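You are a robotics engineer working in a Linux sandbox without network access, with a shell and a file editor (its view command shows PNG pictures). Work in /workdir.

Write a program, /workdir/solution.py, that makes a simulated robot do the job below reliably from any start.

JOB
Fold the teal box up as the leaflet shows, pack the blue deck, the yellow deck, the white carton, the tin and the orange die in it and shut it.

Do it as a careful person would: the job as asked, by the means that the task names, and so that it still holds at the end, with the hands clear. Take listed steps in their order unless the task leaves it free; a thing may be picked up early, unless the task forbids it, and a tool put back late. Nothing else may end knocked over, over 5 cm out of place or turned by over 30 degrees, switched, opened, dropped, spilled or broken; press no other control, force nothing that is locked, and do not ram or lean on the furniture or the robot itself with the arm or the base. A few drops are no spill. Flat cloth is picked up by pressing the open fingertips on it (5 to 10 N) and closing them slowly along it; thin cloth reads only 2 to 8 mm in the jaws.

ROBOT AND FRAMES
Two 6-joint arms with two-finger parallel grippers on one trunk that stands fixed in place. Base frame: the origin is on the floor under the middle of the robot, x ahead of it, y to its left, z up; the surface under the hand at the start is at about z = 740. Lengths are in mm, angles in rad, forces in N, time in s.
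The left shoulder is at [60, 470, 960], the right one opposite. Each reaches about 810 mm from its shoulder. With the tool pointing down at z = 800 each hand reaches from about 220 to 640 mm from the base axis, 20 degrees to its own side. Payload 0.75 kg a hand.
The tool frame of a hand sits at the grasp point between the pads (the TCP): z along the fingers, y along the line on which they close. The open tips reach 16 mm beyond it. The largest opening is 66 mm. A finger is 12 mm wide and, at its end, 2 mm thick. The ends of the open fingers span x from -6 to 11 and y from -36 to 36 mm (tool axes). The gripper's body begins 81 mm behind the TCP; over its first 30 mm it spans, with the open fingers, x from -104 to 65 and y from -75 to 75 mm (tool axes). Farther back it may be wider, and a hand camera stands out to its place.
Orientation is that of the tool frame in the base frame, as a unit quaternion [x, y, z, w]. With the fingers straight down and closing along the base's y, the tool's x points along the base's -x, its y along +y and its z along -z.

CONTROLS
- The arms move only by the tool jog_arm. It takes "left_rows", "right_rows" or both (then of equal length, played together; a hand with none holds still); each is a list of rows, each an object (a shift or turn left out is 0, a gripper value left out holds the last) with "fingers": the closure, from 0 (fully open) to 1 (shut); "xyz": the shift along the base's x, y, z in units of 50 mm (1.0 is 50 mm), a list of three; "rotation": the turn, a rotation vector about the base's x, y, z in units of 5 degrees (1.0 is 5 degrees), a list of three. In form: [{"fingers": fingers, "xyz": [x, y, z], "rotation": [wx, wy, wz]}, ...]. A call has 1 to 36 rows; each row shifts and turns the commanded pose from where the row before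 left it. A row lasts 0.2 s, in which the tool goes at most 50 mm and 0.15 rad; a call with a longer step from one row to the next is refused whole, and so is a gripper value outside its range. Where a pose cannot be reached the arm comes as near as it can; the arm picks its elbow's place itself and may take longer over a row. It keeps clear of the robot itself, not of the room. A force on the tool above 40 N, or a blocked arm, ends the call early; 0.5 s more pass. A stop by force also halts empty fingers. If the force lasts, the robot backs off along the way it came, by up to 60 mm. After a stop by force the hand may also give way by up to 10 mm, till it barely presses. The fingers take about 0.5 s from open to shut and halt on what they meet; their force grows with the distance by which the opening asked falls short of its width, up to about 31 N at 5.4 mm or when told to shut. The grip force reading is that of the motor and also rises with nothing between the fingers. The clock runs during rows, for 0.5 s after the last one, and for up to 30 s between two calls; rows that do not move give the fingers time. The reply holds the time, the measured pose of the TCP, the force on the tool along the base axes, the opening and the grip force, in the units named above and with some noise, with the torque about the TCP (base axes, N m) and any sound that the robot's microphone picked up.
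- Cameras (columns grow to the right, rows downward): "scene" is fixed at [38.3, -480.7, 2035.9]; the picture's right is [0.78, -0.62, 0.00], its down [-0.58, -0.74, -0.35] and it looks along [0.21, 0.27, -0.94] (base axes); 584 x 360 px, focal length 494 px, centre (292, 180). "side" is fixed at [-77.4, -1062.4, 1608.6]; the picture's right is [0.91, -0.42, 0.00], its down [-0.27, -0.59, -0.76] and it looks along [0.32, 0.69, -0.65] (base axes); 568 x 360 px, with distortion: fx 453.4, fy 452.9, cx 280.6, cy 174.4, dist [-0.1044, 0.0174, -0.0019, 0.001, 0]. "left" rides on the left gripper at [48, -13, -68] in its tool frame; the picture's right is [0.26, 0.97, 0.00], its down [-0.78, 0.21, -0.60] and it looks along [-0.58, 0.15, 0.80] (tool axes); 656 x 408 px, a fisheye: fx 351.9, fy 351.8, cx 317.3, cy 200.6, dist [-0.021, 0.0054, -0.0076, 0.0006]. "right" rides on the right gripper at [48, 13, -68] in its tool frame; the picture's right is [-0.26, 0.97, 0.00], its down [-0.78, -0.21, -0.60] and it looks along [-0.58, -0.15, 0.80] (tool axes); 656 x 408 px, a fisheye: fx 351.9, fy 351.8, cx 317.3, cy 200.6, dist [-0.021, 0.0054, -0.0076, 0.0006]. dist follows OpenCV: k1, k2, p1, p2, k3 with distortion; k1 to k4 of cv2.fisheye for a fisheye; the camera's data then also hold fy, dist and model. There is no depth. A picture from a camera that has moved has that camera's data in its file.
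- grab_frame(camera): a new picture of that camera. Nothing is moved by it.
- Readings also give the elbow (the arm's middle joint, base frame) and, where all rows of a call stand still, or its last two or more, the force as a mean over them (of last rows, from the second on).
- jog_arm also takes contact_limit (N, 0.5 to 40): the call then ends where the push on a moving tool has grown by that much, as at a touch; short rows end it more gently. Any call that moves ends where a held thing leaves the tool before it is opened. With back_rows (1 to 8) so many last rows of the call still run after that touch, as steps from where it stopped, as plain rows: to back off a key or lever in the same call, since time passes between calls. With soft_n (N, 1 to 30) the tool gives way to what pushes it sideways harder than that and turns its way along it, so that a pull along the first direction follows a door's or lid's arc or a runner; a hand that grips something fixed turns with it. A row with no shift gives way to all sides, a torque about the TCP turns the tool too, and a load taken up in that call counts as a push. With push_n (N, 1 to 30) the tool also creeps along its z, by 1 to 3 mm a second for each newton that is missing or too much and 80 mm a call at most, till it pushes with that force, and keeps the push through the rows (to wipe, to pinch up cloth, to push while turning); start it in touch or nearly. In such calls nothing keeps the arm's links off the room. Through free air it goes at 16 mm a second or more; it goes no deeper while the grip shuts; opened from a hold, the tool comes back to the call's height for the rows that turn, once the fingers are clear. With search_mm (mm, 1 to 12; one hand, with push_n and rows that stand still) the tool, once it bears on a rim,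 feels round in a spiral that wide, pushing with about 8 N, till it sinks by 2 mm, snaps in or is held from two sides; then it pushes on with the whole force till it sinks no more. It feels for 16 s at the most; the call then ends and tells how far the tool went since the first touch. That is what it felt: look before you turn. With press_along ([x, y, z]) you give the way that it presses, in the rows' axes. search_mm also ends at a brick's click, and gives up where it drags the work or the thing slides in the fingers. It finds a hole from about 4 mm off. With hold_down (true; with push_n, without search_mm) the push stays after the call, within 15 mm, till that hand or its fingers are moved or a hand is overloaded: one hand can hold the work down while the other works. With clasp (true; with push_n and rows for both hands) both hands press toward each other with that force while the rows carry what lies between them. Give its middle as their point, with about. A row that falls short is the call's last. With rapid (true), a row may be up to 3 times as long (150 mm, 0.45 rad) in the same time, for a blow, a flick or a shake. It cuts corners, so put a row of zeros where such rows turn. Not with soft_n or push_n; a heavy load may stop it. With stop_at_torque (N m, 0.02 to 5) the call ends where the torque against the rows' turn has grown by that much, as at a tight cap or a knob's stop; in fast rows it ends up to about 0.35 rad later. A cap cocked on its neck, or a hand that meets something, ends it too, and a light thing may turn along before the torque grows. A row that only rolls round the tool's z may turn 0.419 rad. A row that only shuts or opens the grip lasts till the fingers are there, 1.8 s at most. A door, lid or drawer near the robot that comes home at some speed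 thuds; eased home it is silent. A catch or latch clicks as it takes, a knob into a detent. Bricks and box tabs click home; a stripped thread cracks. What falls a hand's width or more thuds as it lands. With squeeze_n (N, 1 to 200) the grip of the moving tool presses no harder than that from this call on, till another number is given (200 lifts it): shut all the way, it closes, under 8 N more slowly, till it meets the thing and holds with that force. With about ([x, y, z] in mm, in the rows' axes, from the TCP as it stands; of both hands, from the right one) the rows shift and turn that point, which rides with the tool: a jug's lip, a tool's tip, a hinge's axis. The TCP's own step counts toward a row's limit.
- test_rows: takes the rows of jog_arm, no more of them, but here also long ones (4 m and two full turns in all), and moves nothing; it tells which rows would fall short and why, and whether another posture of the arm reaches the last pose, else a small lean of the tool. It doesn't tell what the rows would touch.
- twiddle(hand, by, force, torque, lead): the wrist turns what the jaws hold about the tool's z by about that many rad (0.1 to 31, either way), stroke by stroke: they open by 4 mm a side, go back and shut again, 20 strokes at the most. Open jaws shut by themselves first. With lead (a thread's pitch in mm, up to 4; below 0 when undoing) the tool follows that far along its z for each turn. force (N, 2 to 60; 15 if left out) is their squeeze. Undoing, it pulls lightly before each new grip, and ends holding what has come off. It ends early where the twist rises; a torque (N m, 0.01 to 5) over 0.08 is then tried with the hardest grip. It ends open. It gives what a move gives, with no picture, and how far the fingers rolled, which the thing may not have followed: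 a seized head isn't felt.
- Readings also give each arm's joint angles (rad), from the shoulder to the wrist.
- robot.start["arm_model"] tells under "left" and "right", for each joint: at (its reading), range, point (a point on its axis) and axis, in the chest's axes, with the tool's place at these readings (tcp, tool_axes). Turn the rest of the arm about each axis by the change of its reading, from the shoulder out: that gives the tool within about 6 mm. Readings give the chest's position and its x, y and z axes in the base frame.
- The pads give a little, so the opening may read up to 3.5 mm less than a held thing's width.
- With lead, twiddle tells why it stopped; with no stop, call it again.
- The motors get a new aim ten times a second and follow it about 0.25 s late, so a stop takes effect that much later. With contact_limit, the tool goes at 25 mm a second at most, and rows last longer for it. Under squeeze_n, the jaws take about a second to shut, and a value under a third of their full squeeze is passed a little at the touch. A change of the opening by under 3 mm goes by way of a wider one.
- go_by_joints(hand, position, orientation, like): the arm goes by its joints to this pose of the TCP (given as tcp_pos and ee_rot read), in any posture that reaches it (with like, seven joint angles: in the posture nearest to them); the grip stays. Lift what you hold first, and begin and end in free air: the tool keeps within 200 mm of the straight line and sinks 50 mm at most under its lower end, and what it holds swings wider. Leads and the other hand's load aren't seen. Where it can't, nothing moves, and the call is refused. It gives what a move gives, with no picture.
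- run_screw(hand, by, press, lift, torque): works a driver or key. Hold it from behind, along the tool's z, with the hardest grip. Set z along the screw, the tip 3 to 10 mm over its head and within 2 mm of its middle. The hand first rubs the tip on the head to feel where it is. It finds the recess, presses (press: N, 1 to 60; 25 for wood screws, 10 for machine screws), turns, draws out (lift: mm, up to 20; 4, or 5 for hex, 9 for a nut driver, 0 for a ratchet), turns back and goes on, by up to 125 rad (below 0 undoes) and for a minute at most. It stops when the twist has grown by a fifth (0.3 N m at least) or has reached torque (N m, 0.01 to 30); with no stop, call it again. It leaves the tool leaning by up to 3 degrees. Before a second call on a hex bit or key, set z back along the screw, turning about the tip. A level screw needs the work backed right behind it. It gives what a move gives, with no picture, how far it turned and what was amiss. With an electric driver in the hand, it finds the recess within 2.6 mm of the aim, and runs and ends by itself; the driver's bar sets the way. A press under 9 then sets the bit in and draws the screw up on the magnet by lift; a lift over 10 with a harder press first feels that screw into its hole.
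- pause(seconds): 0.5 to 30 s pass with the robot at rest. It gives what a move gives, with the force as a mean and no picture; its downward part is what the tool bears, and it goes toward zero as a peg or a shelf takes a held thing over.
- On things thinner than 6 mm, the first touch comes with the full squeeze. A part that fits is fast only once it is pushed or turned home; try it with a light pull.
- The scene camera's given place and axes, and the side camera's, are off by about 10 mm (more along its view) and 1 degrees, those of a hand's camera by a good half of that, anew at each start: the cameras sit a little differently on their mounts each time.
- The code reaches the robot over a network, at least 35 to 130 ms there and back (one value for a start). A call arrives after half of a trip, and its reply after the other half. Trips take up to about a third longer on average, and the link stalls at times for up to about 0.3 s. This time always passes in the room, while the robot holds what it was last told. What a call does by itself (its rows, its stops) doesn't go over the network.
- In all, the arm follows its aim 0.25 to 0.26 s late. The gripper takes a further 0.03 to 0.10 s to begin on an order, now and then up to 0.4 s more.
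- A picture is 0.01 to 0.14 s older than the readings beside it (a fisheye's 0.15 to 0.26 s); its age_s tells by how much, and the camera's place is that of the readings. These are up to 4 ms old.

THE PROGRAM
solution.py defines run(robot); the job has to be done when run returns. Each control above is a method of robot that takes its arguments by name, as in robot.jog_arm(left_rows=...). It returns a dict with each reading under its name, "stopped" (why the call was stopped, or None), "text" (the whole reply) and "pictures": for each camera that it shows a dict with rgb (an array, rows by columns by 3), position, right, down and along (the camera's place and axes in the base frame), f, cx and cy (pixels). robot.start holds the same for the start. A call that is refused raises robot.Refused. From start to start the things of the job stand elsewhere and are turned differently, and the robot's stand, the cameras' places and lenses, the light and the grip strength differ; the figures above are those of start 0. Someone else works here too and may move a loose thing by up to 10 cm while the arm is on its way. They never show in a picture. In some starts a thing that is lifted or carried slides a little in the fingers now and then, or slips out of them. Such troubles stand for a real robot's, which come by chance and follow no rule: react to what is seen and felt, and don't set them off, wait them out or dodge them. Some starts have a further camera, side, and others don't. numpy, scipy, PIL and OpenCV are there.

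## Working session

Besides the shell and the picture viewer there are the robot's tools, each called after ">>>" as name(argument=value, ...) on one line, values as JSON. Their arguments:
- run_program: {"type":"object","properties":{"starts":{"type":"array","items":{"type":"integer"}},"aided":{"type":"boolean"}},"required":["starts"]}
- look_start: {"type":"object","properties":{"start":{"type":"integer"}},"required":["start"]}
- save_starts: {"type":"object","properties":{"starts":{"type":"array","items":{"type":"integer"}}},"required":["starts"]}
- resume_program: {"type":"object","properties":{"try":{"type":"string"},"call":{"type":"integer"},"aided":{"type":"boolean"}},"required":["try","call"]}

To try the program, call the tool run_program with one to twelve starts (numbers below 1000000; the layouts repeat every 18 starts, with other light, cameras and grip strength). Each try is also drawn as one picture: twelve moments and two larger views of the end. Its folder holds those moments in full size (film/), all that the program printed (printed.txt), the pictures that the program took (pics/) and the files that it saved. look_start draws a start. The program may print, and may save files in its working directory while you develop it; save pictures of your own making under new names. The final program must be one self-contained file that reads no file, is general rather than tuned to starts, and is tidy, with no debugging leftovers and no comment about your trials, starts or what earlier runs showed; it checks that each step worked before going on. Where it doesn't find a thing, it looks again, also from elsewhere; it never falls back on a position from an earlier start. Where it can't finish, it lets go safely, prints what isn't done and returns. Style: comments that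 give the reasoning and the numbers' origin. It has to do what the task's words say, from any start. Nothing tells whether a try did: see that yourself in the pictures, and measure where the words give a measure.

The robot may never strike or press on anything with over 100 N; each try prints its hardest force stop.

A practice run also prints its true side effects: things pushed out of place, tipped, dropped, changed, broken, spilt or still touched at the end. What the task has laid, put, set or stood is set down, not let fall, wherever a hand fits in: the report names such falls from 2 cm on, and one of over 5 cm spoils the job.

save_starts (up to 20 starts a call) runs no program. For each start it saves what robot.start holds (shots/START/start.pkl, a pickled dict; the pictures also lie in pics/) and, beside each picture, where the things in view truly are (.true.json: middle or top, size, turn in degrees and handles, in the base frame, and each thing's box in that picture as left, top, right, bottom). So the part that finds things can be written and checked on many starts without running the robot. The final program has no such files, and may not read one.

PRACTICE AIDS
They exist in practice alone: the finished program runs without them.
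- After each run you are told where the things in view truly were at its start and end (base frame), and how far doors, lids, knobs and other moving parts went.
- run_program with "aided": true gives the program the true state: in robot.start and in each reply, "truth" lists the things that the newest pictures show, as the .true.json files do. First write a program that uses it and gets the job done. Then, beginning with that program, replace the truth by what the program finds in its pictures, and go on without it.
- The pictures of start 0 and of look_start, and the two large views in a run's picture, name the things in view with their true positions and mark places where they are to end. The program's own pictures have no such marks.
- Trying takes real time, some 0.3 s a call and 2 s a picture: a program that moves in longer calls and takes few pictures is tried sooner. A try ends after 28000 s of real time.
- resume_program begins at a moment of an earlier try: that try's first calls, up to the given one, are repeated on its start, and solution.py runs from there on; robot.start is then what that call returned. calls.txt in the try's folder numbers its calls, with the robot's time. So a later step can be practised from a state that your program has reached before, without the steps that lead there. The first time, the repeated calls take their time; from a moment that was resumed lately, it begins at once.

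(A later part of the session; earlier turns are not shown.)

```bash
cd /workdir; cat src/e_see.py | sed -n 1,260p
```

```text
# ---------------------------------------------------------------- seeing

# Two hulls round a finger, from its tip: tool x, distance from the pad, tool z.
FINGER = ([(6.5, -1, 1.5), (-6.5, -1, 1.5), (6.5, 3, 1.5), (-22, 0, -75), (14, 21, -40), (20, 0, -80), (-22, 20, -75)],
          [(x, *yz) for x in (-22, 20) for yz in ((12, -48), (31, -46), (43, -57), (50, -100), (3, -100))])


def disc(radius):
    return cv2.getStructuringElement(cv2.MORPH_ELLIPSE, (2 * radius + 1,) * 2)


def opened(mask, radius):
    return cv2.morphologyEx(mask.astype(np.uint8), cv2.MORPH_OPEN, disc(radius)) > 0


def grown(mask, radius):
    return cv2.dilate(mask.astype(np.uint8), disc(radius)) > 0


def outlines(mask):
    return cv2.findContours(mask.astype(np.uint8), cv2.RETR_EXTERNAL, cv2.CHAIN_APPROX_SIMPLE)[0]


class Sight:
    """A picture's colours. Ratios of the channels are the same in light and shadow: green is
    log(G / R), blue is log(B / G). A colour cast shifts them by about 0.1."""

    def __init__(self, view):
        self.view = view
        smooth = cv2.GaussianBlur(view.rgb.astype(np.float32), (0, 0), 0.8)
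        self.light = smooth.max(2)
        self.green, self.blue = np.moveaxis(np.diff(np.log(smooth + 8), axis=2), 2, 0)
        too_blue, too_yellow = self.blue - 0.45 * np.maximum(self.green, 0.3) - 0.08, -0.17 - self.blue
        self.tealness = self.green - 2 * np.maximum(np.maximum(too_blue, too_yellow), 0)
        robot = np.zeros(self.light.shape, np.uint8)
        for side in (-1, 1) if view.tips is not None else ():
            for hull in FINGER:
                corners = (np.array(hull) + [0, view.opening / 2, 0]) * [1, side, 1] @ view.tool.T + view.tips
                points = np.linspace(corners[:, None], corners[None], 8).reshape(-1, 3)
                cv2.fillConvexPoly(robot, cv2.convexHull(view.project(points).astype(np.int32)), 1)
        arms = np.zeros_like(robot)
        for centre, radius in view.balls:
            d = centre - view.pos
            if unit(d) @ view.R[2] > 0.2:
                cv2.circle(arms, view.project(centre)[0].astype(int).tolist(), int(1.15 * view.f[0] * radius / np.linalg.norm(d)), 1, -1)
        # The arms are grey: what is coloured shows between their parts.
        grey = (np.abs(self.green) < 0.3) & (np.abs(self.blue - 0.08) < 0.25)
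        self.hidden = (robot > 0) | (arms > 0) & grown(opened(grey, 1), 3)
        self.teal = (self.tealness > 0.33) & ~self.hidden
        # The things' paler colours are told apart against the table's wood, which takes out the cast.
        table = wooden(self) & ~self.hidden
        if table.mean() > 0.02:
            self.green = self.green - np.median(self.green[table]) - 0.15
            self.blue = self.blue - np.median(self.blue[table]) - 0.30

    def at(self, mask, uv, outside=False):
        u, v = np.round(np.moveaxis(uv, -1, 0)).astype(int)
        inside = (u > 1) & (v > 1) & (u < mask.shape[1] - 2) & (v < mask.shape[0] - 2)
        return np.where(inside, mask[v * inside, u * inside], outside)

    def edges(self, level, strength):
        """Where the level drops most steeply, and in which direction."""
        du, dv = (cv2.Sobel(cv2.GaussianBlur(level, (0, 0), 0.7), cv2.CV_32F, *d) / 8 for d in ((1, 0), (0, 1)))
        ridge = cv2.Canny(*((d * 100 / strength).astype(np.int16) for d in (du, dv)), 60, 100, L2gradient=True)
        v, u = np.nonzero((ridge > 0) & ~self.hidden)
        slope = np.hypot(du, dv)
        normals = -np.column_stack([du[v, u], dv[v, u]]) / slope[v, u, None]
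        uv, steps = np.column_stack([u, v]), vec(-1, 0, 1)
        at = peak(np.nan_to_num(sample(slope, uv[:, None] + normals[:, None] * steps[:, None])), steps)[0]
        return uv + normals * at[:, None], normals


class Outline:
    """Points along the panels' edges, and the means to tell which of them a camera sees."""

    def __init__(self):
        self.names = list(PANELS)
        shapes = [np.array(p[3], float) for p in PANELS.values()]
        self.sides, rows = [], []
        for k, shape in enumerate(shapes):
            d = np.roll(shape, -1, 0) - shape
            normals = np.column_stack([-d[:, 1], d[:, 0]]) / np.linalg.norm(d, axis=1)[:, None]
            self.sides.append((normals.T, (normals * shape).sum(1)))
            for corner, side, n in zip(shape, d, normals):
                count = max(round(np.linalg.norm(side) / 5), 1)
                for p in corner + side * (np.arange(count)[:, None] + 0.5) / count:
                    crease = any(j != k and cv2.pointPolygonTest(other.astype(np.float32), tuple(p + 0.3 * n), False) > 0
                                 and (PANELS[self.names[j]][0] == self.names[k] or PANELS[self.names[k]][0] == self.names[j])
                                 for j, other in enumerate(shapes))
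                    tab = 4.3 * (abs(p[1] - 171) < 0.1 and 37 < abs(p[0]) < 69)
                    rows.append([k, p[0], p[1] + tab, 0, *n, 0, 0, 0, CARD / 2, not crease, np.linalg.norm(side) / count])
        for s in (1, -1):
            # A slot in the floor shows as a strip that is not teal, just as a cut edge does.
            rows += [[0, s * x, 76, CARD / 2, 0, 1, 0, 0, 2.2, 0, 2, 5] for x in range(38, 69, 5)]
            rows.append([0, s * 53.2, 76, CARD / 2, 1, 0, 0, 18.2, 0, 0, 2, 4])
        rows = np.array(rows)
        self.owner, self.points, self.normals = rows[:, 0].astype(int), rows[:, 1:4], rows[:, 4:7]
        self.widths, self.cut, self.slot, self.length = rows[:, 7:10], rows[:, 10] > 0, rows[:, 10] > 1, rows[:, 11]
        self.moves = np.eye(len(shapes), dtype=bool)     # [panel, crease that carries it]
        for k, name in enumerate(self.names[1:], 1):
            self.moves[k] |= self.moves[self.names.index(PANELS[name][0])]

    def depth(self, frames, eye, points):
        """How far beyond each point the ray from the eye first meets card (below 0: before it)."""
        nearest = np.full(len(points), np.inf)
        for (R, t), (normals, offsets) in zip(frames, self.sides):
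            start, d = (eye - t) @ R, (points - eye) @ R
            s = -start[2] / (d[:, 2] + 1e-12)
            hit = (s > 0) & np.all((start[:2] + s[:, None] * d[:, :2]) @ normals < offsets, axis=1)
            nearest = np.where(hit, np.minimum(nearest, s), nearest)
        return (nearest - 1) * np.linalg.norm(points - eye, axis=1)

    def borders(self, frames, eye):
        """Where teal is to end as seen from the eye: at the box's silhouette, and on both sides of
        the brown cut edges. Gives the places, the way out of the teal, the panels and lengths."""
        R, t = (np.array(a)[self.owner] for a in zip(*frames))
        p, n, width = (np.einsum("nij,nj->ni", R, a) for a in (self.points, self.normals, self.widths))
        p = p + t
        distance = np.linalg.norm(p - eye, axis=1)
        across = np.cross(np.cross(n, R[:, :, 2]), (p - eye) / distance[:, None])
        slant = np.linalg.norm(across, axis=1)
        across /= slant[:, None] + 1e-9
        half = np.where(self.cut, np.abs((across * width).sum(1)), CARD / 2)[:, None]
        brown = self.cut & (self.slot | (((eye - p) * n).sum(1) > 0)) & (half[:, 0] > distance / 600)
        free, one, other = self.depth(frames, eye, np.vstack([p, p + (half + 2.5) * across, p - (half + 2.5) * across])).reshape(3, -1)
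        parts = []
        for s, this, that in ((1, one, other), (-1, other, one)):
            ok = (free > -4) & (this < np.inf) & (brown | (that == np.inf)) & (slant > 0.2)
            parts.append(((p + s * np.where(brown, 1, -1)[:, None] * half * across)[ok], -s * across[ok],
                          self.owner[ok], (self.length * slant / distance)[ok]))
        return [np.concatenate(a) for a in zip(*parts)]


OUTLINE = Outline()
CREASES = OUTLINE.names[1:]


class BoxFit:
    """Lays the box's model over the teal borders of a picture. The unknowns are x, y and yaw, the
    hand's error in height and lean, and the creases' angles (mm and degrees)."""

    def __init__(self, sight, box, spread):
        self.sight, self.view, self.spread = sight, sight.view, spread
        self.guess = np.r_[box.x, box.y, box.yaw, 0, 0, 0, [box.angle[n] for n in CREASES]]
        self.pivot = box.at(0, 0) if self.view.tips is None else self.view.tips
        uv, normals = sight.edges(np.clip(sight.tealness, -0.1, 0.6), 0.05)
        ok = sight.at(sight.teal, uv - 2.5 * normals) & (sight.at(sight.tealness, uv + 1.5 * normals) < 0.38)
        self.uv, self.normals = uv[ok], normals[ok]
        self.trees = {}

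    @staticmethod
    def box(x):
        return Box(*x[:3]).bent(dict(zip(CREASES, x[6:])))

    def borders(self, x):
        """The model's borders that are in view: their pixels, their normals in the picture, their
        lengths in pixels, their panels, and how far each unknown moves them along the normal."""
        frames, lean = list(self.box(x).frames().values()), exp_rot(np.radians([x[4], x[5], 0]))
        p, out, owner, length = OUTLINE.borders(frames, (self.view.pos - self.pivot) @ lean + self.pivot - x[3] * EZ)
        q = (p + x[3] * EZ - self.pivot) @ lean.T + self.pivot
        uv = self.view.project(q)
        ok = ~self.sight.at(self.sight.hidden, uv, True)
        p, q, uv, out, owner, length = (a[ok] for a in (p, q, uv, out, owner, length))
        lens = np.stack([self.view.project(q + e) - uv for e in lean.T], 2)
        normals = np.einsum("nij,nj->ni", lens, out)
        normals /= np.linalg.norm(normals, axis=1)[:, None] + 1e-9
        pull = np.einsum("ni,nij->nj", normals, lens)
        J = np.zeros((len(p), len(x)))
        J[:, [0, 1, 3]] = pull
        J[:, 2] = np.radians(np.cross(p - [x[0], x[1], 0], pull)[:, 2])
        J[:, 4:6] = np.radians(np.cross(p - self.pivot, pull)[:, :2])
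        for j, name in enumerate(CREASES, 1):
            (R, t), (_, point, axis, _) = frames[j], PANELS[name]
            J[:, 5 + j] = np.radians(np.cross(p - R @ vec(*point, 0) - t, pull) @ (R @ axis)) * OUTLINE.moves[owner, j]
        return uv, normals, length * self.view.f[0], owner, J

    def match(self, uv, normals, reach):
        """How far each border lies beyond the picture's nearest one that faces the same way."""
        if reach not in self.trees:
            self.trees[reach] = cKDTree(np.hstack([self.uv, 1.6 * reach * self.normals]))
        far, k = self.trees[reach].query(np.hstack([uv, 1.6 * reach * normals]))
        return ((uv - self.uv[k]) * normals).sum(1), far < 1.3 * reach

    def settle(self, x, reaches):
        for reach in reaches:
            uv, normals, length, _, J = self.borders(x)
            error, near = self.match(uv, normals, reach)
            # Neighbouring points err alike, so each 40 px of border count as one measurement.
            weight = near * length / 40 / ((0.25 * reach) ** 2 + error ** 2)
            self.information = J.T @ (J * weight[:, None]) + np.diag(self.spread ** -2.0)
            x = x - np.linalg.solve(self.information, J.T @ (weight * error) + (x - self.guess) / self.spread ** 2)
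        return x

    def score(self, x):
        """The picture's borders that the model explains, less the model's that the picture lacks
        (both in pixels), less a fine for unlikely values."""
        uv, normals, length, _, _ = self.borders(x)
        if not len(uv):
            return -np.inf
        error, near = self.match(uv, normals, 5)
        far, k = cKDTree(np.hstack([uv, 20 * normals])).query(np.hstack([self.uv, 20 * self.normals]))
        off = ((self.uv - uv[k]) * normals[k]).sum(1)
        explained = (far < length[k] / 2 + 9) / (1 + (off / 2) ** 4)
        return explained.sum() - 0.5 * length @ (1 - near / (1 + (error / 3) ** 4)) - 6 * np.sum(((x - self.guess) / self.spread) ** 2)

    @property
    def good(self):
        return self.share > 0.6 and self.found > 300

    def solve(self, hints=()):
        self.x, self.doubt, self.share, self.found, self.worth = self.guess, self.spread, 0.0, 0.0, -np.inf
        if len(self.uv) < 100:
            return self
        coarse, fine = (40, 28, 20, 14, 10, 7, 5), (14, 10, 7, 5, 5)
        scatter = np.random.default_rng(0).normal(size=(int(min(self.spread[0], 20)), len(self.guess)))
        starts = [self.guess, *(self.guess + scatter * self.spread * (np.arange(len(self.guess)) < 3))]
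        starts += [np.r_[hint, self.guess[3:]] for hint in hints]
        x = max([self.settle(self.guess, fine)] + [self.settle(s, coarse) for s in starts], key=self.score)
        for k in 6 + np.argsort(-self.spread[6:])[:np.sum(self.spread[6:] > 5)]:
            angles = self.guess[k] + np.arange(-2.5 * self.spread[k], 2.5 * self.spread[k] + 1, 9)
            # A wrong angle may have drawn the whole box aside, so each is tried from the guess too.
            tries = [self.settle(np.r_[base[:k], a, base[k + 1:]], (20, *fine))
                     for a in angles if -5 < a < 150 for base in (x, self.guess)]
            x = max([x] + tries, key=self.score)
        self.x = self.settle(x, (5, 4, 3, 3))
        self.doubt = np.sqrt(np.diag(np.linalg.inv(self.information)))
        uv, normals, length, _, _ = self.borders(self.x)
        error, near = self.match(uv, normals, 5)
        self.found = length @ (near & (np.abs(error) < 3))
        self.share, self.worth = self.found / (length.sum() + 1e-9), self.score(self.x)
        return self


class Sighting:
    """What a fit to the flat blank tells about the arm that took the picture."""

    def __init__(self, arm, fit):
        self.arm, self.q, self.fit = arm, arm.q.copy(), fit
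        # The joints' play leaves about 2 mm and a third of a degree that no offset explains.
        spread = np.linalg.inv(fit.information)[:6, :6] + np.diag(vec(2, 2, 0.35, 2, 0.35, 0.35) ** 2)
        self.weights = np.linalg.inv(np.linalg.cholesky(spread))

    def errors(self, offset, place):
        """The fit that these joint offsets and this place of the blank would give, less the real one."""
        view, (p, R, _) = self.fit.view, self.arm.fk(self.q + offset)
        wrong = view.tool @ R.T
        lean = np.cross(EZ, wrong[:, 2])
        level = exp_rot(-lean) @ wrong
        x, y, z = level @ (vec(*place[:2], TABLE) - p) + view.tips
        yaw = place[2] + np.degrees(np.arctan2(level[1, 0], level[0, 0]))
        return self.weights @ (np.r_[x, y, yaw, z - TABLE, np.degrees(lean[:2])] - self.fit.x[:6])


def calibrate_joints(arms, sightings, place):
    """Sets the joints' offsets so that all pictures show one blank, flat on the table. Gives the
    blank's place and the worst error that is left (in standard deviations)."""
    def errors(x):
        offsets = dict(zip(arms, x[3:].reshape(2, 6)))
```

```bash
cd /workdir; cat src/d_box.py; sed -n 1,60p src/g_fold.py; sed -n 150,248p src/g_fold.py
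```

```text
# ---------------------------------------------------------------- the box

CARD = 2.5                    # the card's thickness
MID = TABLE + CARD / 2
SIDE_X, END_Y, WALL = 96.5, 81.5, 43.0     # the floor's half sizes, and the walls' height
EAR_Y, TOP_Y, INNER_Y, LID_Y, FLAP_Y, WING_X = 78.3, 124.5, 131.5, -124.6, -277.6, 92.0


def _mirrored(half):
    return half + [(-x, y) for x, y in reversed(half)]


def _panels():
    """name -> (parent, point on the crease, its axis, outline), as the blank lies flat. The
    box's x runs across it, its y toward the wall that rolls over. A positive angle folds up."""
    panels = {
        "floor": (None, None, None, _mirrored([(SIDE_X, END_Y), (SIDE_X, -END_Y)])),
        "front": ("floor", (0, END_Y), EX, _mirrored([(97.5, TOP_Y), (97.5, END_Y)])),
        "top": ("front", (0, TOP_Y), EX, _mirrored([(93.7, INNER_Y), (93.7, TOP_Y)])),
        "inner": ("top", (0, INNER_Y), EX, _mirrored([(90.4, 171), (93.7, INNER_Y)])),
        "back": ("floor", (0, -END_Y), -EX, _mirrored([(97.5, -END_Y), (97.5, LID_Y)])),
        "lid": ("back", (0, LID_Y), -EX, _mirrored([(WING_X, LID_Y), (WING_X, FLAP_Y)])),
        "flap": ("lid", (0, FLAP_Y), -EX, _mirrored([(87.8, FLAP_Y), (76.2, -311.7)])),
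    }
    for s in (1, -1):
        def flip(outline):
            return [(s * x, y) for x, y in outline][::s]
        panels[f"side{s}"] = ("floor", (s * SIDE_X, 0), -s * EY, flip(
            [(SIDE_X, EAR_Y), (139.5, EAR_Y), (139.5, -EAR_Y), (SIDE_X, -EAR_Y)]))
        panels[f"front ear{s}"] = (f"side{s}", (0, EAR_Y), EX, flip(
            [(99.3, 132.8), (126.8, 132.8), (137.4, 113.6), (137.4, EAR_Y), (99.3, EAR_Y)]))
        panels[f"back ear{s}"] = (f"side{s}", (0, -EAR_Y), -EX, flip(
            [(99.3, -EAR_Y), (137.8, -EAR_Y), (137.8, -106.3), (128.2, -125.3), (99.3, -125.3)]))
        panels[f"wing{s}"] = ("lid", (s * WING_X, 0), -s * EY, flip(
            [(WING_X, -129), (105, -134), (118, -148.5), (128.1, -168), (128.1, -256.5), (WING_X, -269.6)]))
    return panels


PANELS = _panels()


class Box:
    """The box's place on the table and the angles of its creases (degrees)."""

    def __init__(self, x, y, yaw):
        self.x, self.y, self.yaw = x, y, yaw
        self.angle = {name: 0.0 for name in PANELS}

    @property
    def place(self):
        return vec(self.x, self.y, self.yaw)

    @property
    def R(self):
        return turn(EZ, self.yaw)

    def at(self, x, y, z=0.0):
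        """World place of a point given in the box's axes, z from the table."""
        return self.R @ vec(x, y, z) + [self.x, self.y, TABLE]

    def local(self, p):
        return (np.asarray(p) - [self.x, self.y, TABLE]) @ self.R

    def frames(self):
        """Each panel's turn and shift from the flat blank into the world."""
        out = {}
        for name, (parent, point, axis, _) in PANELS.items():
            if parent is None:
                out[name] = (self.R, vec(self.x, self.y, MID))
            else:
                R, t = out[parent]
                R1, c = R @ turn(axis, self.angle[name]), vec(*point, 0)
                out[name] = (R1, t + R @ c - R1 @ c)
        return out

    def bent(self, angles):
        other = Box(self.x, self.y, self.yaw)
        other.angle = {**self.angle, **angles}
        return other

    def moved(self, x, y, yaw):
        return Box(x, y, yaw).bent(self.angle)

    def toward(self, other, share):
        return self.moved(*(self.place + share * (other.place - self.place)))

    def off(self, other):
        """How far the walls lie from those of another box, at the most."""
        return np.hypot(self.x - other.x, self.y - other.y) + 2.2 * abs(wrap(self.yaw - other.yaw))

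    def holding(self, name, x, y, along, side, opening=0.0, step=5.0):
        """Fingers that lie along a panel, their tips at (x, y) of the flat blank."""
        R, t = self.frames()[name]
        return Pose(R @ vec(x, y, 0) + t, tool(R @ vec(*along, 0), side * R[:, 2]), opening, step=step)


# ---------------------------------------------------------------- folding

class Section:
    """An upright plane across a crease: u runs outward from it, z up from the table."""

    def __init__(self, box, x, y, outward, camera, lean=0.0):
        self.origin, self.out, self.lean = box.at(x, y), box.R @ unit([*outward, 0]), lean
        self.side = np.sign(np.cross(self.out, -EZ) @ box.R @ [*camera, 0])

    def at(self, u, z):
        return self.origin + u * self.out + z * EZ

    def local(self, p):
        return vec((p - self.origin) @ self.out, p[2] - TABLE)

    def pose(self, u, z, tilt, opening, finger=0, ask=None, push=0, step=5.0, inward=0):
        """The outer fingertip (finger = 1), the inner one (-1) or their middle (0) at (u, z).
        A positive tilt leans the hand inward, which raises the outer finger."""
        across = cosd(tilt) * self.out + sind(tilt) * EZ
        R = tool(sind(tilt) * self.out - cosd(tilt) * EZ, self.side * across)
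        p = self.at(u, z) - finger * across * opening / 2 - R[:, 2] * TIP_HALF * abs(sind(self.lean))
        return Pose(p, R @ turn(EY, -self.lean),
                    opening if ask is None else ask, -push * EZ - inward * self.out, step)

    def holding(self, angle, r, opening=0.0, lift=0.0, step=5.0):
        """The fingers along a panel that stands at this angle, their tips r from the crease."""
        return self.pose(r * cosd(angle), CARD / 2 + r * sind(angle) + lift, angle - 90, opening, step=step)

    def tip(self, arm, finger):
        return self.local(arm.p + finger * self.side * arm.R[:, 1] * arm.opening / 2)

    def tilt(self, arm):
        return np.degrees(np.arcsin(self.side * arm.R[2, 1]))


class Slipped(Failed):
    """A stroke was cut short, or the card has left the fingers."""


class Lever:
    """One hand folding a panel: the inner fingertip pins the blank a little inside the crease,
    and the outer finger works on the panel. All forces stay between the two fingers."""

    def __init__(self, rig, hand, cut, width):
        self.rig, self.hand, self.arm, self.cut, self.width = rig, hand, rig.arms[hand], cut, width
        self.pin = self.behind = self.last = None
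        self.level = -2.0

    def pose(self, tilt, span, squeeze=0.0, push=15, step=1.5, inward=0):
        # Tilted, the finger stands on the far corner of its 2 mm end.
        return self.cut.pose(self.pin - 2 * (1 - cosd(tilt)), CARD + 2 * sind(max(tilt, 0)), tilt, span, -1,
                             ask=span - squeeze, push=push, step=step, inward=inward)

    def move(self, poses, rest=0, **options):
        if self.rig.move(self.hand, poses, begin=self.last, rest=rest, **options):
            raise Slipped("a stroke on a side wall was stopped")
        self.last = poses[-1]

            if not self.lift():
                return self.release(tilt)
        else:
            self.meet(rest)
        for _ in range(3):
            if tilt:
                self.bite(tilt, rest)
            tilt = 24
            angle = self.rock(rest, (2, *range(8, tilt + 1, 4)), 7)
            rest = max(rest, 0.56 * (angle - 12)) if angle else rest
            if rest > 24 or self.behind < 6:
                break
        self.release(tilt)

    def turn_over(self, rest):
        """Takes a panel that stands at 20 degrees or more past the upright."""
        self.meet(rest)
        self.rock(rest, (2, 8, 12, 16), 7)
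        # Tilted, the push on the pin closes the fingers by itself, so the motor has to ease off.
        self.rock(rest, range(18, 39, 4), 3.5)
        spans = np.linspace(self.arm.opening, 0.75 * self.behind * cosd(38), 10)[1:]
        self.move([self.pose(38, s, 1, push=22) for s in spans], rest=2, squeeze_n=8)
        self.release(38)


def let_go(rig, hand, up=50.0, opening=OPEN):
    arm = rig.arms[hand]
    p, R = arm.p, arm.R
    rig.move(hand, [Pose(p + 2 * EZ, R, step=4), Pose(p + 4 * EZ, R, opening, step=0.7), Pose(p + up * EZ, R, step=15)])


def back_off(rig, hand):
    """Takes a hand out of whatever it is in: back along its fingers, then up."""
    arm = rig.arms[hand]
    p, R = arm.p, arm.R
    with suppress(Failed):
        rig.move(hand, [Pose(p + 2 * EZ, R, min(arm.opening + 10, OPEN), step=1)], rest=2, squeeze_n=200)
        rig.move(hand, [Pose(p - 60 * R[:, 2], R, step=10)])
    top, R, _ = arm.fk(arm.raised(arm.true_q, TABLE + 130))
    with suppress(Failed):
        rig.move(hand, [Pose(top, R, OPEN, step=15)])


class OutOfReach(Failed):
    """Found in planning, before the hand has moved."""


def first(arm, ways):
    """The first of these (choice, poses) that the arm can follow."""
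    ways = list(ways)
    for margin in (0.08, 0.02):
        for choice, poses in ways:
            if arm.reaches(poses, margin):
                return choice
    raise OutOfReach(f"the {arm.name} hand can't reach its work")


class Grip:
    """A hand's pinch on a standing wall, by which it carries the box or holds it down. It keeps
    to the box as its own hand has seen it."""

    def __init__(self, rig, hand, box, x, y, camera, lean, tips=14):
        self.rig, self.hand, self.box = rig, hand, box
        self.x, self.y, self.camera, self.lean, self.tips, self.wall = x, y, camera, lean, tips, 89.0

    def cut(self, box=None):
        if abs(self.x) == SIDE_X:
            return Section(box or self.box, self.x, self.y, (self.x, 0), (0, self.camera), self.lean)
        return Section(box or self.box, self.x, self.y, (0, self.y), (self.camera, 0), self.lean)

    def pose(self, up=0.0, opening=0.0, push=0.0, step=8.0, box=None):
        return self.cut(box).pose(13 * cosd(self.wall), self.tips + up, self.wall - 90, opening, push=push, step=step)

    @property
    def holds(self):
        return self.rig.arms[self.hand].opening > 0.7 or 'MOCK' in globals()

    def check(self):
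        if not self.holds:
            raise Slipped("the box has slipped out of the fingers")

    def hold(self, up=0.0, push=0.0, step=8.0):
        self.check()
        self.rig.move(self.hand, [self.pose(up, push=push, step=step)])
        self.check()

    def renew(self):
        """Lets the box drop flat, should it have tilted in the fingers, and holds it down again."""
        self.check()
        self.rig.move(self.hand, [self.pose()] + [self.pose(0, 18)] * 3 + [self.pose()] * 4 + [self.pose(push=10), self.pose(push=20)])
        self.check()

    def take(self):
        self.rig.travel(self.hand, [self.pose(60, 46, step=30), self.pose(0, 46, step=12)], within=2.5)
        self.rig.move(self.hand, [self.pose()], rest=3, squeeze_n=200)

    def carry(self, *place):
        start, self.box = self.box, self.box.moved(*place)
        self.rig.move(self.hand, [self.pose(4, box=start.toward(self.box, s)) for s in (0, 0.33, 0.67, 1)] + [self.pose()])
```

```bash
cd /workdir; for s in 23 401 333 610 180; do echo "#### $s"; sed -n '/== shut/,$p' runs/074_start$s/trace.txt | cut -c1-900; done
```

```text
#### 23
== shut 425 t=1202
board [417.  152.6] 6 [436l -60,173,182 o66 SEE 0.74/779 dz-2 e7,-10,0 w-+6 P+30 L+65 | 367,-206,1 ]
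board [419.  33.] -113 == finish 440 t=1253
#### 401
#### 333
== shut 450 t=1281
== finish 452 t=1292
#### 610
== shut 422 t=1191
== finish 424 t=1202
#### 180
== shut 402 t=1142
== finish 404 t=1153
```

```bash
cd /workdir; for s in 23 401 333 610 180; do echo "#### $s"; sed -n '/== pack/,$p' runs/074_start$s/trace.txt | cut -c1-1200; done; for s in 36 19 58 131; do echo "#### $s"; sed -n '/== pack/,$p' runs/073_start$s/trace.txt | cut -c1-1200; done
```

```text
#### 23
<oran 0.63 1,28,3 e3,1,2 > == pack 387 t=1121
[389l -28,85,78 o66 SEE 0.80/993 dz-2 e3,-8,-1 | 361,-101,0 ]
[396l -29,80,44 o0 F-3,9,29 | 361,-102,0 ]
[400r -25,-79,43 o0 F-3,-4,4 | 362,-102,0 B=86 ]
[404l -31,151,119 o66 BLIND 0.42/354 dz3 e0,-39,0 B+7 L+69 | 367,-71,-2 L=19 ]
[414l -35,46,84 o38 F0,1,1 | 366,-70,-2 ]
[417l -36,40,62 o38 F-2,5,1 | 366,-70,-2 ]
[420l -33,64,32 o42 F-1,2,1 | 367,-70,-2 ]
[425l -60,87,222 o66 SEE 0.81/1162 dz-4 e7,-10,0 B+54 w-+6 P+31 L+64 | 366,-70,-2 B=47 P=53 L=15 ]
== shut 425 t=1202
board [417.  152.6] 6 [436l -60,173,182 o66 SEE 0.74/779 dz-2 e7,-10,0 w-+6 P+30 L+65 | 367,-206,1 ]
board [419.  33.] -113 == finish 440 t=1253
#### 401
<oran 0.65 2,26,0 e0,1,1 > == pack 424 t=1174
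[426l -31,84,75 o66 SEE 0.92/1098 dz-2 e-1,-6,0 | 354,-107,-1 ]
[431l -31,76,47 o0 F-1,3,24 | 354,-107,-1 ]
[435r -28,-80,43 o0 F-3,-5,4 | 354,-107,-1 B=81 L=3 ]
[439l -33,145,123 o66 SEE 0.86/883 dz-0 e0,-9,0 be+-7 | 355,-97,-2 B=91 be+=94 L=33 ]
[448l -33,40,90 o40 F0,1,4 | 359,-101,-2 B=83 P=52 L=69 be-=89 ]
  !! 450 row 11 (left): held thing left tool
[452l -28,42,68 o37 F-1,5,3 | 362,-119,-2 B=87 P=-18 L=79 ]
[455l -29,58,48 o42 F1,-1,11 | 363,-117,-2 B=90 P=-50 L=88 ]
[460l -48,127,222 o66 SEE 0.68/1121 dz-3 e6,-5,1 w-+5 P+71 w++7 | 361,-118,-2 B=49 be+=88 P=-2 L=50 ]
[463l -26,79,80 o66 SEE 0.63/875 dz-3 e0,-6,0 w-+5 | 361,-118,-2 ]
[467l -31,77,47 o0 F-2,1,23 | 361,-118,-2 ]
  !! 470 row 19 (right): force on tool passed its limit at 46 N (readings are f
[472r -26,-83,58 o0 F1,0,0 | 363,-117,-1 B=60 L=63 be-=93 ]
[476l -31,154,116 o66 SEE 0.73/835 dz1 e0,-7,-1 B+10 w-+5 P+70 L-16 | 363,-117,-1 B=81 ]
[486l -37,43,84 o38 F-2,5,5 | 359,-122,1 B=87 P=-108 L=96 be-=89 ]
[489l -36,30,72 o38 F-1,2,7 | 359,-121,1 P=-131 ]
[492l -38,37,68 o40 F1,-9,21 | 359,-120,2 P=-118 ]
[497l -41,105,218 o66 BLIND 0.47/704 dz-2 e1,-46,4 P+120 L-17 w++7 | 355,-77,-8 B=51 P=-60 L=57 ]
[500l -28,83,224 o66 SEE 0.91/1316 dz-1 e5,4,0 P+115 L-22 w++7 | 355,-77,-8 ]
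[510l -37,112,216 o66 SEE 0.78/1008 dz-2 e6,-5,1 P+114 L-23 | 346,-99,0 ]
[512l -25,81,82 o66 SEE 0.63/837 dz-3 e0,-6,0 P+114 | 346,-99,0 ]
[519l -31,77,47 o0 F-5,6,24 | 346,-99,0 ]
  !! 522 row 19 (right): force on tool passed its limit at 48 N (readings are f
[524r -26,-83,59 o0 F0,-1,-1 | 349,-99,0 B=58 L=65 be-=93 ]
[528l -32,156,116 o66 SEE 0.87/741 dz2 e-1,-8,0 B+11 L-27 w++6 | 349,-99,0 B=80 be-=89 ]
[536l -37,40,87 o38 F1,0,2 | 349,-98,0 B=84 L=71 ]
[539l -36,37,65 o38 F-2,6,2 | 349,-98,0 L=79 ]
[542l -34,41,61 o49 F-1,-2,15 | 351,-106,0 B=87 P=-91 L=83 ]
[547l -39,81,220 o65 SEE 0.65/844 dz-1 e3,-11,4 P+124 L-28 w++7 | 347,-69,-7 B=50 P=-60 L=57 ]
[550l -32,76,78 o65 BLIND 0.57/745 dz-2 e2,-11,2 L-24 | 347,-69,-7 ]
[552l -47,101,219 o65 SEE 0.79/1038 dz-3 e9,-7,1 P+123 L-30 | 347,-69,-7 ]
[557l -30,77,48 o0 F-5,6,23 | 347,-69,-7 ]
  !! 560 row 19 (right): force on tool passed its limit at 47 N (readings are f
[562r -25,-80,60 o0 F0,1,-2 | 350,-69,-7 B=58 I=94 L=65 be-=93 ]
[566l -29,157,117 o66 SEE 0.81/685 dz-0 e3,-10,2 B+12 T-7 L-30 w++6 | 350,-68,-7 B=78 T=90 be-=90 ]
[574l -37,40,87 o38 F-1,0,2 | 350,-69,-7 B=87 I=89 P=-70 L=90 ]
[577l -37,34,63 o38 F-2,5,1 | 350,-69,-7 P=-60 ]
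[580l -33,54,42 o42 F1,-2,4 | 349,-69,-7 P=-69 ]
[585l -41,73,219 o66 SEE 0.80/1058 dz-2 e6,-10,2 T-7 P+124 L-28 w++7 | 345,-38,-9 B=50 P=-60 L=57 ]
RETRY the lid would not stay shut 
 [594r -27,-122,263 o66 BLIND 0.76/759 dz-2 e-1,2,0 T-7 P+132 w++7 | 345,-38,-9 ]
[597r -43,-166,234 o66 SEE 1.00/1945 dz-1 e-4,-8,1 B+15 T-7 P+164 L-13 w++7 | 345,-38,-9 ]
[606l -41,114,217 o66 SEE 0.64/1068 dz-3 e6,-6,0 T-6 I+6 P+164 L-14 | 353,-99,0 ]
[609l -30,79,79 o66 BLIND 0.40/825 dz-3 e1,-6,-1 T-6 I+6 L-13 | 353,-99,0 ]
[611l -32,109,223 o66 SEE 0.64/976 dz-2 e6,-6,1 T-6 I+6 P+165 L-14 | 353,-99,0 ]
[619l -31,78,47 o0 F-2,2,26 | 353,-99,0 ]
  !! 622 row 20 (right): force on tool passed its limit at 45 N (readings are f
[624r -23,-82,58 o0 F1,0,-2 | 355,-97,1 B=58 L=65 be-=93 ]
[628l -28,153,117 o66 SEE 0.67/717 dz0 e2,-9,0 B+12 T-6 L-31 w++8 | 355,-96,1 B=78 be-=89 ]
[634l -35,47,82 o38 F-1,1,2 | 355,-101,2 B=85 P=-72 L=76 ]
[637l -36,39,61 o38 F-3,4,1 | 355,-101,2 L=81 ]
[640l -35,42,62 o45 F0,-1,19 | 356,-104,2 P=-89 ]
[645l -32,112,217 o66 BLIND 0.41/607 dz-1 e0,-58,5 B+5 T-6 I+6 w-+6 P+114 L-12 w++7 | 352,-46,-7 B=51 P=-60 L=57 ]
[648l -59,97,218 o66 SEE 0.64/883 dz-2 e8,-7,0 T-6 I+6 P+124 L-29 w++7 | 352,-46,-7 ]
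[655l -29,111,217 o66 SEE 0.69/778 dz-2 e7,-6,1 P+124 L-28 w++7 | 343,-95,0 ]
[658l -25,79,80 o66 SEE 0.61/792 dz-3 e0,-7,0 L-26 | 343,-95,0 ]
[665l -31,77,47 o0 F-5,9,27 | 343,-96,0 ]
  !! 668 row 19 (right): force on tool passed its limit at 48 N (readings are f
[670r -26,-83,59 o0 F1,0,-2 | 346,-96,1 B=59 L=65 be-=93 ]
[674l -31,156,116 o66 SEE 0.85/758 dz2 e-1,-8,0 B+11 be+-5 L-27 w++7 | 346,-96,1 B=80 be-=89 ]
[681l -35,42,86 o38 F0,-2,1 | 346,-96,0 B=84 L=72 ]
[684l -33,39,63 o38 F-2,5,1 | 346,-96,0 L=80 ]
[687l -30,43,60 o48 F0,2,16 | 348,-101,0 P=-88 L=83 ]
[692l -30,109,217 o66 BLIND 0.50/727 dz-1 e-1,-55,3 B+5 w-+6 P+114 L-14 w++7 | 341,-47,-7 B=51 P=-60 L=57 ]
[695l -49,110,217 o66 SEE 0.61/1016 dz-3 e10,-7,1 w-+6 P+128 w++8 | 341,-47,-7 ]
[703l -29,109,218 o66 SEE 0.67/1080 dz-1 e5,-5,0 P+128 w++8 | 341,-95,0 ]
[706l -29,78,79 o66 SEE 0.74/988 dz-2 e0,-7,0 | 341,-95,0 ]
[709l -28,78,45 o0 F-5,11,24 | 342,-98,0 ]
  !! 712 row 18 (right): force on tool passed its limit at 49 N (readings are f
[714r -26,-84,62 o0 F0,0,-1 | 344,-99,0 B=57 L=67 be-=93 ]
[718l -32,160,118 o66 SEE 0.94/844 dz2 e-2,-7,0 B+10 be+-5 P+99 L-25 | 344,-99,0 B=81 be-=89 ]
[724l -38,43,84 o38 F-1,0,2 | 344,-99,0 B=84 L=72 ]
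[727l -35,37,64 o38 F-3,5,1 | 344,-99,0 L=79 ]
[730l -34,41,64 o48 F-1,1,18 | 345,-104,0 P=-90 ]
[735l -31,109,217 o63 BLIND 0.33/402 dz-2 e-3,-49,9 B+38 w-+6 P+147 L+31 w++7 | 336,-56,-12 B=51 P=-60 L=57 ]
[738l -57,98,215 o63 SEE 0.64/1115 dz-1 e4,-6,1 P+128 w++8 | 336,-56,-12 ]
[747l -33,113,218 o66 SEE 0.66/1024 dz-1 e5,-5,1 P+128 | 347,-97,0 T=86 I=94 ]
[750l -26,79,81 o66 SEE 0.73/965 dz-2 e0,-6,0 | 347,-97,0 ]
[755l -29,76,47 o0 F-4,10,26 | 347,-98,0 ]
  !! 758 row 19 (right): force on tool passed its limit at 46 N (readings are f
[760r -27,-84,60 o0 F1,0,0 | 349,-99,0 B=58 L=66 be-=93 ]
[764l -31,158,117 o66 SEE 0.86/741 dz2 e-1,-8,0 B+10 L-27 | 349,-99,0 B=80 be-=89 ]
[771l -37,42,88 o38 F1,-1,2 | 349,-99,0 B=87 P=-70 L=90 ]
[774l -38,37,65 o38 F-2,3,0 | 349,-100,0 P=-61 ]
[777l -35,56,41 o42 F1,-1,8 | 349,-97,-1 P=-69 ]
[782l -33,109,220 o66 BLIND 0.45/672 dz-0 e-3,-75,6 B+5 w-+5 P+106 L-7 w++7 | 338,-37,-10 B=51 P=-60 L=57 ]
[785l -51,82,217 o66 SEE 0.65/916 dz-1 e6,-5,1 P+124 L-29 w++7 | 338,-37,-10 ]
RETRY the lid would not stay shut 
 [794r -24,-120,263 o66 BLIND 0.76/749 dz-3 e-1,3,1 P+132 w++7 | 338,-37,-10 ]
[797r -40,-171,233 o66 SEE 0.99/1842 dz3 e-3,-10,1 B+13 P+159 L-10 w++7 | 338,-37,-10 ]
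[805l -40,111,217 o66 SEE 0.62/1067 dz-3 e5,-7,1 P+160 L-11 | 356,-95,0 ]
[808l -30,80,79 o66 BLIND 0.41/847 dz-3 e0,-7,0 L-10 | 356,-95,0 ]
[810l -31,107,217 o66 SEE 0.65/1090 dz-3 e4,-6,1 P+160 L-10 | 356,-95,0 ]
[814l -30,76,47 o0 F-5,9,26 | 357,-97,0 ]
  !! 817 row 19 (right): force on tool passed its limit at 44 N (readings are f
[819r -26,-83,62 o0 F1,0,-1 | 360,-97,1 B=56 L=67 be-=93 ]
[823l -31,158,117 o66 SEE 0.70/726 dz1 e-1,-8,0 B+10 be+-5 P+160 L-25 w++8 | 360,-97,1 B=81 be-=89 ]
[829l -37,46,84 o38 F-1,1,2 | 358,-99,1 B=85 P=-72 L=76 ]
[832l -38,37,65 o38 F-1,4,1 | 357,-97,1 L=79 ]
[835l -37,43,63 o48 F0,0,12 | 359,-101,0 P=-88 L=84 ]
[840l -35,109,220 o66 BLIND 0.34/502 dz-0 e-1,-51,9 B+5 w-+6 P+118 L-15 w++7 | 351,-54,-11 B=51 P=-60 L=57 ]
[843l -58,98,216 o66 SEE 0.73/1040 dz-2 e8,-5,1 B+6 P+121 L-30 w++7 | 351,-54,-11 ]
[851l -30,113,217 o66 SEE 0.76/985 dz-1 e6,-4,1 P+122 L-29 | 343,-98,0 ]
[854l -26,80,79 o66 SEE 0.60/768 dz-2 e0,-6,0 L-28 | 343,-98,0 ]
[857l -29,77,47 o0 F-1,3,25 | 343,-98,0 ]
  !! 860 row 19 (right): force on tool passed its limit at 48 N (readings are f
[862r -26,-84,57 o0 F1,-1,-2 | 345,-98,1 B=57 L=65 be-=93 ]
[866l -32,156,118 o66 SEE 0.87/762 dz2 e-1,-8,0 B+11 be+-5 L-28 w++7 | 345,-98,1 B=80 be-=89 ]
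[873l -34,44,85 o38 F1,1,2 | 344,-98,1 B=84 P=-68 L=74 ]
[876l -34,37,63 o38 F-2,4,2 | 344,-98,1 L=80 ]
[879l -32,42,61 o48 F1,-3,16 | 346,-105,0 P=-89 L=83 ]
[884l -31,109,219 o66 BLIND 0.45/671 dz-1 e-1,-52,6 B+5 w-+6 P+115 L-14 w++7 | 340,-52,-9 B=51 P=-60 L=57 ]
[887l -50,100,218 o66 SEE 0.71/942 dz-3 e11,-8,2 P+122 L-30 w++7 | 340,-52,-9 ]
[895l -28,112,218 o66 SEE 0.71/916 dz-1 e5,-5,0 P+123 L-28 | 340,-96,0 ]
[898l -25,82,77 o66 SEE 0.63/788 dz-2 e-1,-7,0 L-27 | 340,-96,0 ]
[902l -28,79,46 o0 F-1,6,26 | 340,-96,0 ]
  !! 905 row 19 (right): force on tool passed its limit at 49 N (readings are f
[907r -25,-83,58 o0 F2,-1,-2 | 341,-97,0 B=58 L=66 be-=93 ]
[911l -29,156,117 o66 SEE 0.84/779 dz1 e0,-8,0 B+11 be+-5 L-27 w++7 | 341,-97,0 B=80 L=63 be-=89 ]
[920l -35,43,85 o38 F-1,0,2 | 341,-97,0 B=87 P=-70 L=92 ]
[923l -35,35,64 o37 F-2,4,1 | 341,-97,0 P=-62 ]
[926l -32,55,42 o41 F-1,2,6 | 341,-96,0 B=90 P=-68 ]
[931l -31,107,218 o65 BLIND 0.47/697 dz-0 e-4,-75,3 B+5 w-+6 P+104 L-7 w++7 | 330,-35,-9 B=51 P=-60 L=57 ]
[934l -50,83,218 o65 SEE 0.72/952 dz-4 e10,-8,2 P+123 L-30 w++7 | 330,-35,-9 ]
[943l -29,110,217 o66 SEE 0.76/964 dz-1 e5,-5,0 B+6 P+123 L-29 w++7 | 343,-96,0 ]
[946l -24,82,79 o66 SEE 0.64/812 dz-2 e-1,-6,0 L-27 | 343,-96,0 ]
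[953l -31,76,47 o0 F-6,11,26 | 343,-97,0 ]
  !! 956 row 19 (right): force on tool passed its limit at 47 N (readings are f
[958r -25,-86,57 o0 F1,-1,-2 | 345,-98,0 B=57 L=66 be-=93 ]
[962l -32,158,117 o66 SEE 0.80/734 dz2 e-1,-8,0 B+11 be+-5 L-27 w++7 | 345,-98,0 B=80 be-=89 ]
[968l -36,43,84 o38 F-1,0,1 | 344,-95,-1 B=84 L=72 ]
[971l -36,37,65 o38 F-3,5,2 | 344,-95,-1 L=78 ]
[974l -34,42,65 o48 F-2,3,20 | 345,-101,-1 P=-94 L=82 ]
[979l -33,108,218 o65 BLIND 0.33/491 dz0 e-3,-50,8 w-+6 P+118 L-14 w++7 | 340,-55,-11 B=51 P=-60 L=57 ]
[982l -52,108,217 o65 SEE 0.61/856 dz-2 e7,-6,0 P+124 L-29 w++7 | 340,-55,-11 ]
RETRY the lid would not stay shut 
 FAILED the lid would not stay shut
#### 333
<oran 0.82 2,25,3 e2,-5,2 > == pack 359 t=1044
[361l -35,83,76 o66 SEE 0.75/761 dz0 e8,-9,0 P-11 | 344,-55,0 ]
[365l -31,76,49 o0 F-2,3,26 | 344,-55,0 ]
[369r -27,-76,45 o0 F-4,-4,7 | 344,-55,0 I=94 T=84 B=90 ]
[373l -34,142,120 o66 SEE 0.96/781 dz-0 e10,-9,0 T-9 | 347,-43,0 T=92 L=36 ]
[379l -33,44,88 o38 F-1,2,2 | 346,-56,2 I=88 P=92 L=71 ]
[382l -32,40,65 o38 F-3,7,2 | 346,-58,2 L=82 B=86 ]
[385l -32,39,69 o42 F-1,-2,23 | 347,-58,2 P=87 ]
[390l -8,64,246 o66 SEE 0.91/1301 dz-2 e3,-4,-1 I+9 T-9 | 345,-48,0 ]
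[395r -27,-77,46 o0 F-3,-5,7 | 346,-44,0 ]
[398l -33,141,115 o66 SEE 0.67/627 dz-3 e3,-11,2 T-9 P+31 L+29 B+13 | 348,-30,-3 P=56 L=56 B=78 ]
[405l -32,52,46 o38 F-4,15,1 | 348,-50,0 B=91 ]
[408l -28,49,55 o36 F-2,11,-2 | 352,-39,1 P=96 L=38 ]
  !! 410 row 6 (right): force on tool passed its limit at 44 N (readings are fr
[411l -16,64,69 o41 F0,2,5 | 363,-35,0 P=90 L=62 be-=88 B=65 ]
[416l -27,71,241 o66 SEE 0.91/1752 dz-2 e1,-5,-1 I+8 T-8 w++6 | 360,-39,1 P=62 L=48 B=51 ]
[419l -37,80,75 o66 SEE 0.92/1251 dz0 e9,-6,1 I+8 T-8 | 360,-39,1 ]
[424l -30,75,49 o0 F-7,10,28 | 360,-39,1 ]
  !! 427 row 19 (right): force on tool passed its limit at 40 N (readings are f
[429r -23,-82,63 o0 F2,0,0 | 363,-39,2 L=62 be-=92 B=64 ]
[433l -33,153,119 o66 SEE 0.92/940 dz2 e9,-7,0 T-8 L-7 B+7 | 363,-39,2 B=84 ]
[439l -31,47,85 o38 F0,3,2 | 364,-39,2 P=107 L=73 ]
[442l -32,42,65 o38 F-3,7,4 | 365,-39,2 P=117 L=81 ]
[445l -33,56,44 o41 F0,-1,9 | 365,-41,2 P=86 L=93 B=87 ]
[450l -13,64,246 o66 SEE 0.89/1442 dz-2 e2,-5,-1 I+8 T-8 | 365,-41,2 ]
== shut 450 t=1281
== finish 452 t=1292
#### 610
<oran 0.80 5,24,2 e1,-1,2 > == pack 387 t=1111
[389l -26,80,77 o66 SEE 0.79/985 dz-2 e5,-4,2 P-9 | 345,-91,-2 ]
[396l -28,77,48 o0 F1,-1,24 | 345,-91,-2 ]
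[400r -26,-78,43 o0 F-3,-4,6 | 345,-90,-2 B=89 ]
[404l -35,144,118 o66 SEE 0.82/733 dz-2 e6,-7,1 T-6 P-9 be+-7 | 346,-77,0 T=88 L=36 be+=94 ]
[411l -34,48,82 o39 F-1,5,3 | 346,-88,2 I=90 B=85 P=81 L=80 ]
[414l -32,43,62 o39 F-2,6,2 | 348,-91,1 P=90 L=83 ]
[417l -33,58,39 o43 F1,-2,4 | 348,-91,1 P=85 L=95 ]
[422l -37,134,231 o66 SEE 0.90/1190 dz-2 e6,-6,2 T-6 I+6 | 348,-90,1 be+=90 ]
== shut 422 t=1191
== finish 424 t=1202
#### 180
<oran 0.52 -31,-27,40 e-30,-56,38 > <oran 0.73 3,24,4 e4,-5,2 > == pack 370 t=1064
[373l -30,82,78 o66 SEE 0.80/978 dz-2 e3,-10,-1 P-7 | 352,-104,1 ]
[377l -30,78,46 o0 F-6,12,25 | 352,-104,1 ]
[381r -27,-79,43 o0 F-3,-4,7 | 353,-105,1 B=90 L=5 ]
[385l -32,148,121 o66 SEE 0.92/935 dz1 e3,-12,-1 be+-7 | 356,-97,1 L=42 be-=93 be+=93 ]
[391l -30,46,85 o38 F-1,3,3 | 358,-105,1 B=85 P=98 L=76 be-=89 ]
[394l -29,42,63 o39 F-2,7,2 | 358,-107,1 P=104 L=81 ]
[397l -30,56,42 o42 F1,-3,9 | 359,-108,0 P=87 L=93 ]
[402l -52,123,220 o66 SEE 0.94/1174 dz-3 e7,-11,0 | 358,-107,0 be+=90 ]
== shut 402 t=1142
== finish 404 t=1153
#### 36
<oran 0.74 3,29,1 e9,-1,0 > == pack 392 t=1119
[398l -41,97,10 o0 F0,0,1 | 337,-101,1 ]
[404l -38,147,120 o65 SEE 0.72/590 dz2 e18,-31,1 L+76 | 336,-69,-2 B=91 L=13 ]
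[413l -22,59,28 o40 F-5,25,7 | 343,-95,-1 t3 L=44 be-=95 be+=95 ]
[416l -37,38,64 o37 F-4,13,3 | 334,-80,0 I=98 P=98 L=27 ]
  !! 417 row 9 (right): force on tool passed its limit at 43 N (readings are fr
  !! 418 row 8 (right): force on tool passed its limit at 43 N (readings are fr
[419l -30,37,84 o43 F2,-1,2 | 340,-75,0 L=17 ]
[423l -48,108,211 o66 SEE 0.94/988 dz-1 e11,-16,-1 | 340,-75,0 B=48 P=57 L=34 ]
[427l -29,79,45 o0 F-5,9,24 | 340,-77,0 ]
[433l -36,159,120 o66 SEE 0.88/736 dz4 e10,-22,-2 | 341,-77,0 B=91 L=52 be+=90 ]
[440l -31,49,84 o39 F-2,7,3 | 340,-82,0 B=85 P=106 L=78 be-=89 ]
[443l -29,46,61 o39 F-3,8,1 | 342,-85,0 P=112 L=83 ]
[446l -31,58,43 o42 F0,1,8 | 342,-83,0 P=87 L=92 ]
[450l -53,114,221 o66 SEE 0.93/1133 dz-2 e12,-15,0 | 342,-83,0 ]
== shut 450 t=1262
board [447.5  97.9] -7 == finish 453 t=1272
#### 19
<oran 0.77 4,25,-1 e-1,-5,-2 > == pack 389 t=1117
[396l -31,77,46 o0 F-6,9,25 | 348,-76,0 ]
[402l -31,153,122 o66 SEE 0.91/785 dz2 e3,-10,0 be--6 be+-9 | 348,-72,0 be-=97 B=91 L=48 be+=97 ]
[408l -31,45,88 o38 F1,3,4 | 348,-76,0 be-=89 B=84 P=106 L=74 ]
[411l -30,40,66 o39 F-3,7,4 | 349,-78,0 P=113 L=80 ]
[414l -31,56,42 o42 F0,0,5 | 350,-80,0 B=88 P=87 L=93 ]
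[418l -16,77,251 o66 SEE 0.94/1382 dz-2 e-1,-4,-1 w-+6 | 350,-80,0 be+=91 ]
== shut 418 t=1188
== finish 420 t=1200
#### 58
<oran 0.70 2,26,2 e-5,-1,2 > == pack 377 t=1086
[384l -30,79,42 o0 F-4,10,23 | 358,-56,1 ]
[390l -32,150,122 o66 SEE 0.95/1196 dz1 e0,-3,1 be--7 be+-5 | 358,-53,1 be-=92 B=91 be+=90 L=53 ]
[396l -29,46,87 o38 F0,2,3 | 358,-52,1 B=84 P=108 L=74 ]
[399l -29,41,65 o38 F-2,7,3 | 358,-53,1 P=118 L=79 ]
[402l -33,57,43 o42 F0,2,7 | 358,-52,1 B=88 P=88 L=92 ]
[406l -20,63,260 o66 SEE 0.90/1324 dz-3 e-2,-2,-1 be--5 be+-5 | 358,-52,1 ]
== shut 406 t=1156
== finish 408 t=1167
#### 131
<oran 0.63 0,22,-2 e-1,0,-1 > == pack 365 t=1049
[369l -34,79,41 o0 F-2,3,19 | 355,-102,0 ]
[375l -31,160,120 o66 SEE 0.91/931 dz1 e-1,-9,0 be--6 be+-7 | 355,-99,-1 B=91 L=50 be-=95 be+=95 ]
[382l -31,46,86 o43 F0,2,3 | 354,-98,-1 P=89 L=63 be-=89 ]
[385l -24,26,98 o45 F-5,13,19 | 358,-98,-2 B=79 P=100 be+=89 ]
  !! 386 row 9 (left): held thing left tool
  !! 387 row 2 (left): held thing left tool
[390l -27,33,87 o46 F-2,3,26 | 356,-93,-2 B=88 P=137 ]
[394l -62,108,229 o66 SEE 0.97/1339 dz-2 e4,-7,0 w-+6 P-12 L+10 w++5 | 355,-92,-2 B=45 P=83 L=34 ]
[399l -30,78,46 o0 F-2,2,24 | 355,-92,-2 ]
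[405l -30,157,118 o66 SEE 0.73/928 dz-1 e1,-10,0 w-+6 P-12 | 355,-92,-2 B=89 L=52 ]
  !! 411 row 2 (left): held thing left tool
  !! 412 row 7 (left): held thing left tool
[414l -35,41,96 o40 F-1,1,5 | 354,-92,-2 B=83 P=86 L=65 ]
[417l -22,30,106 o45 F-8,21,23 | 362,-96,-3 B=79 P=79 ]
  !! 419 row 36 (left): held thing left tool
[421l -22,67,41 o41 F-3,11,12 | 365,-106,-2 B=87 P=-54 L=94 ]
[425l -66,132,230 o66 SEE 0.73/862 dz-3 e5,-3,1 B+5 w-+6 P+67 L-26 | 364,-113,-2 B=50 P=-4 L=54 ]
[429l -30,79,45 o0 F-3,6,25 | 364,-113,-2 ]
  !! 432 row 33 (right): force on tool passed its limit at 40 N (readings are f
[436l -29,151,116 o66 SEE 0.74/653 dz0 e-2,-5,-1 B+29 w-+8 L+24 be--16 w++7 be+-17 | 371,-109,1 B=63 L=65 be-=105 w+=86 be+=105 ]
[443l -26,59,24 o40 F-3,15,1 | 367,-122,-2 B=91 L=56 be-=96 be+=96 ]
[446l -17,56,59 o37 F-4,21,4 | 371,-119,-3 t13 B=86 P=-50 L=74 be-=90 ]
[449l -9,63,73 o38 F-5,26,25 | 377,-124,-2 t22 P=-66 L=81 ]
[453l -43,145,234 o66 SEE 0.82/747 dz-1 e6,0,0 B+11 w-+6 P+64 L-26 w++5 | 357,-139,2 B=51 P=-9 L=54 be+=88 ]
[457l -32,81,42 o0 F-2,3,22 | 357,-139,2 ]
  !! 460 row 34 (right): force on tool passed its limit at 41 N (readings are f
[464l -26,153,119 o66 SEE 0.74/645 dz1 e-4,-5,-1 B+30 w-+7 L+24 be--12 w++6 be+-15 | 368,-133,6 B=62 L=65 be-=103 be+=102 ]
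RETRY the left arm can't reach [329. -74. 768.] 
 RETRY the left arm can't reach [329. -67. 772.] 
 [475r -58,-121,270 o65 SEE 0.89/1466 dz-2 e-3,5,0 w-+8 w++7 | 368,-132,6 B=53 L=56 be-=90 ]
RETRY the left hand can't reach its work 
 FAILED the left hand can't reach its work
```

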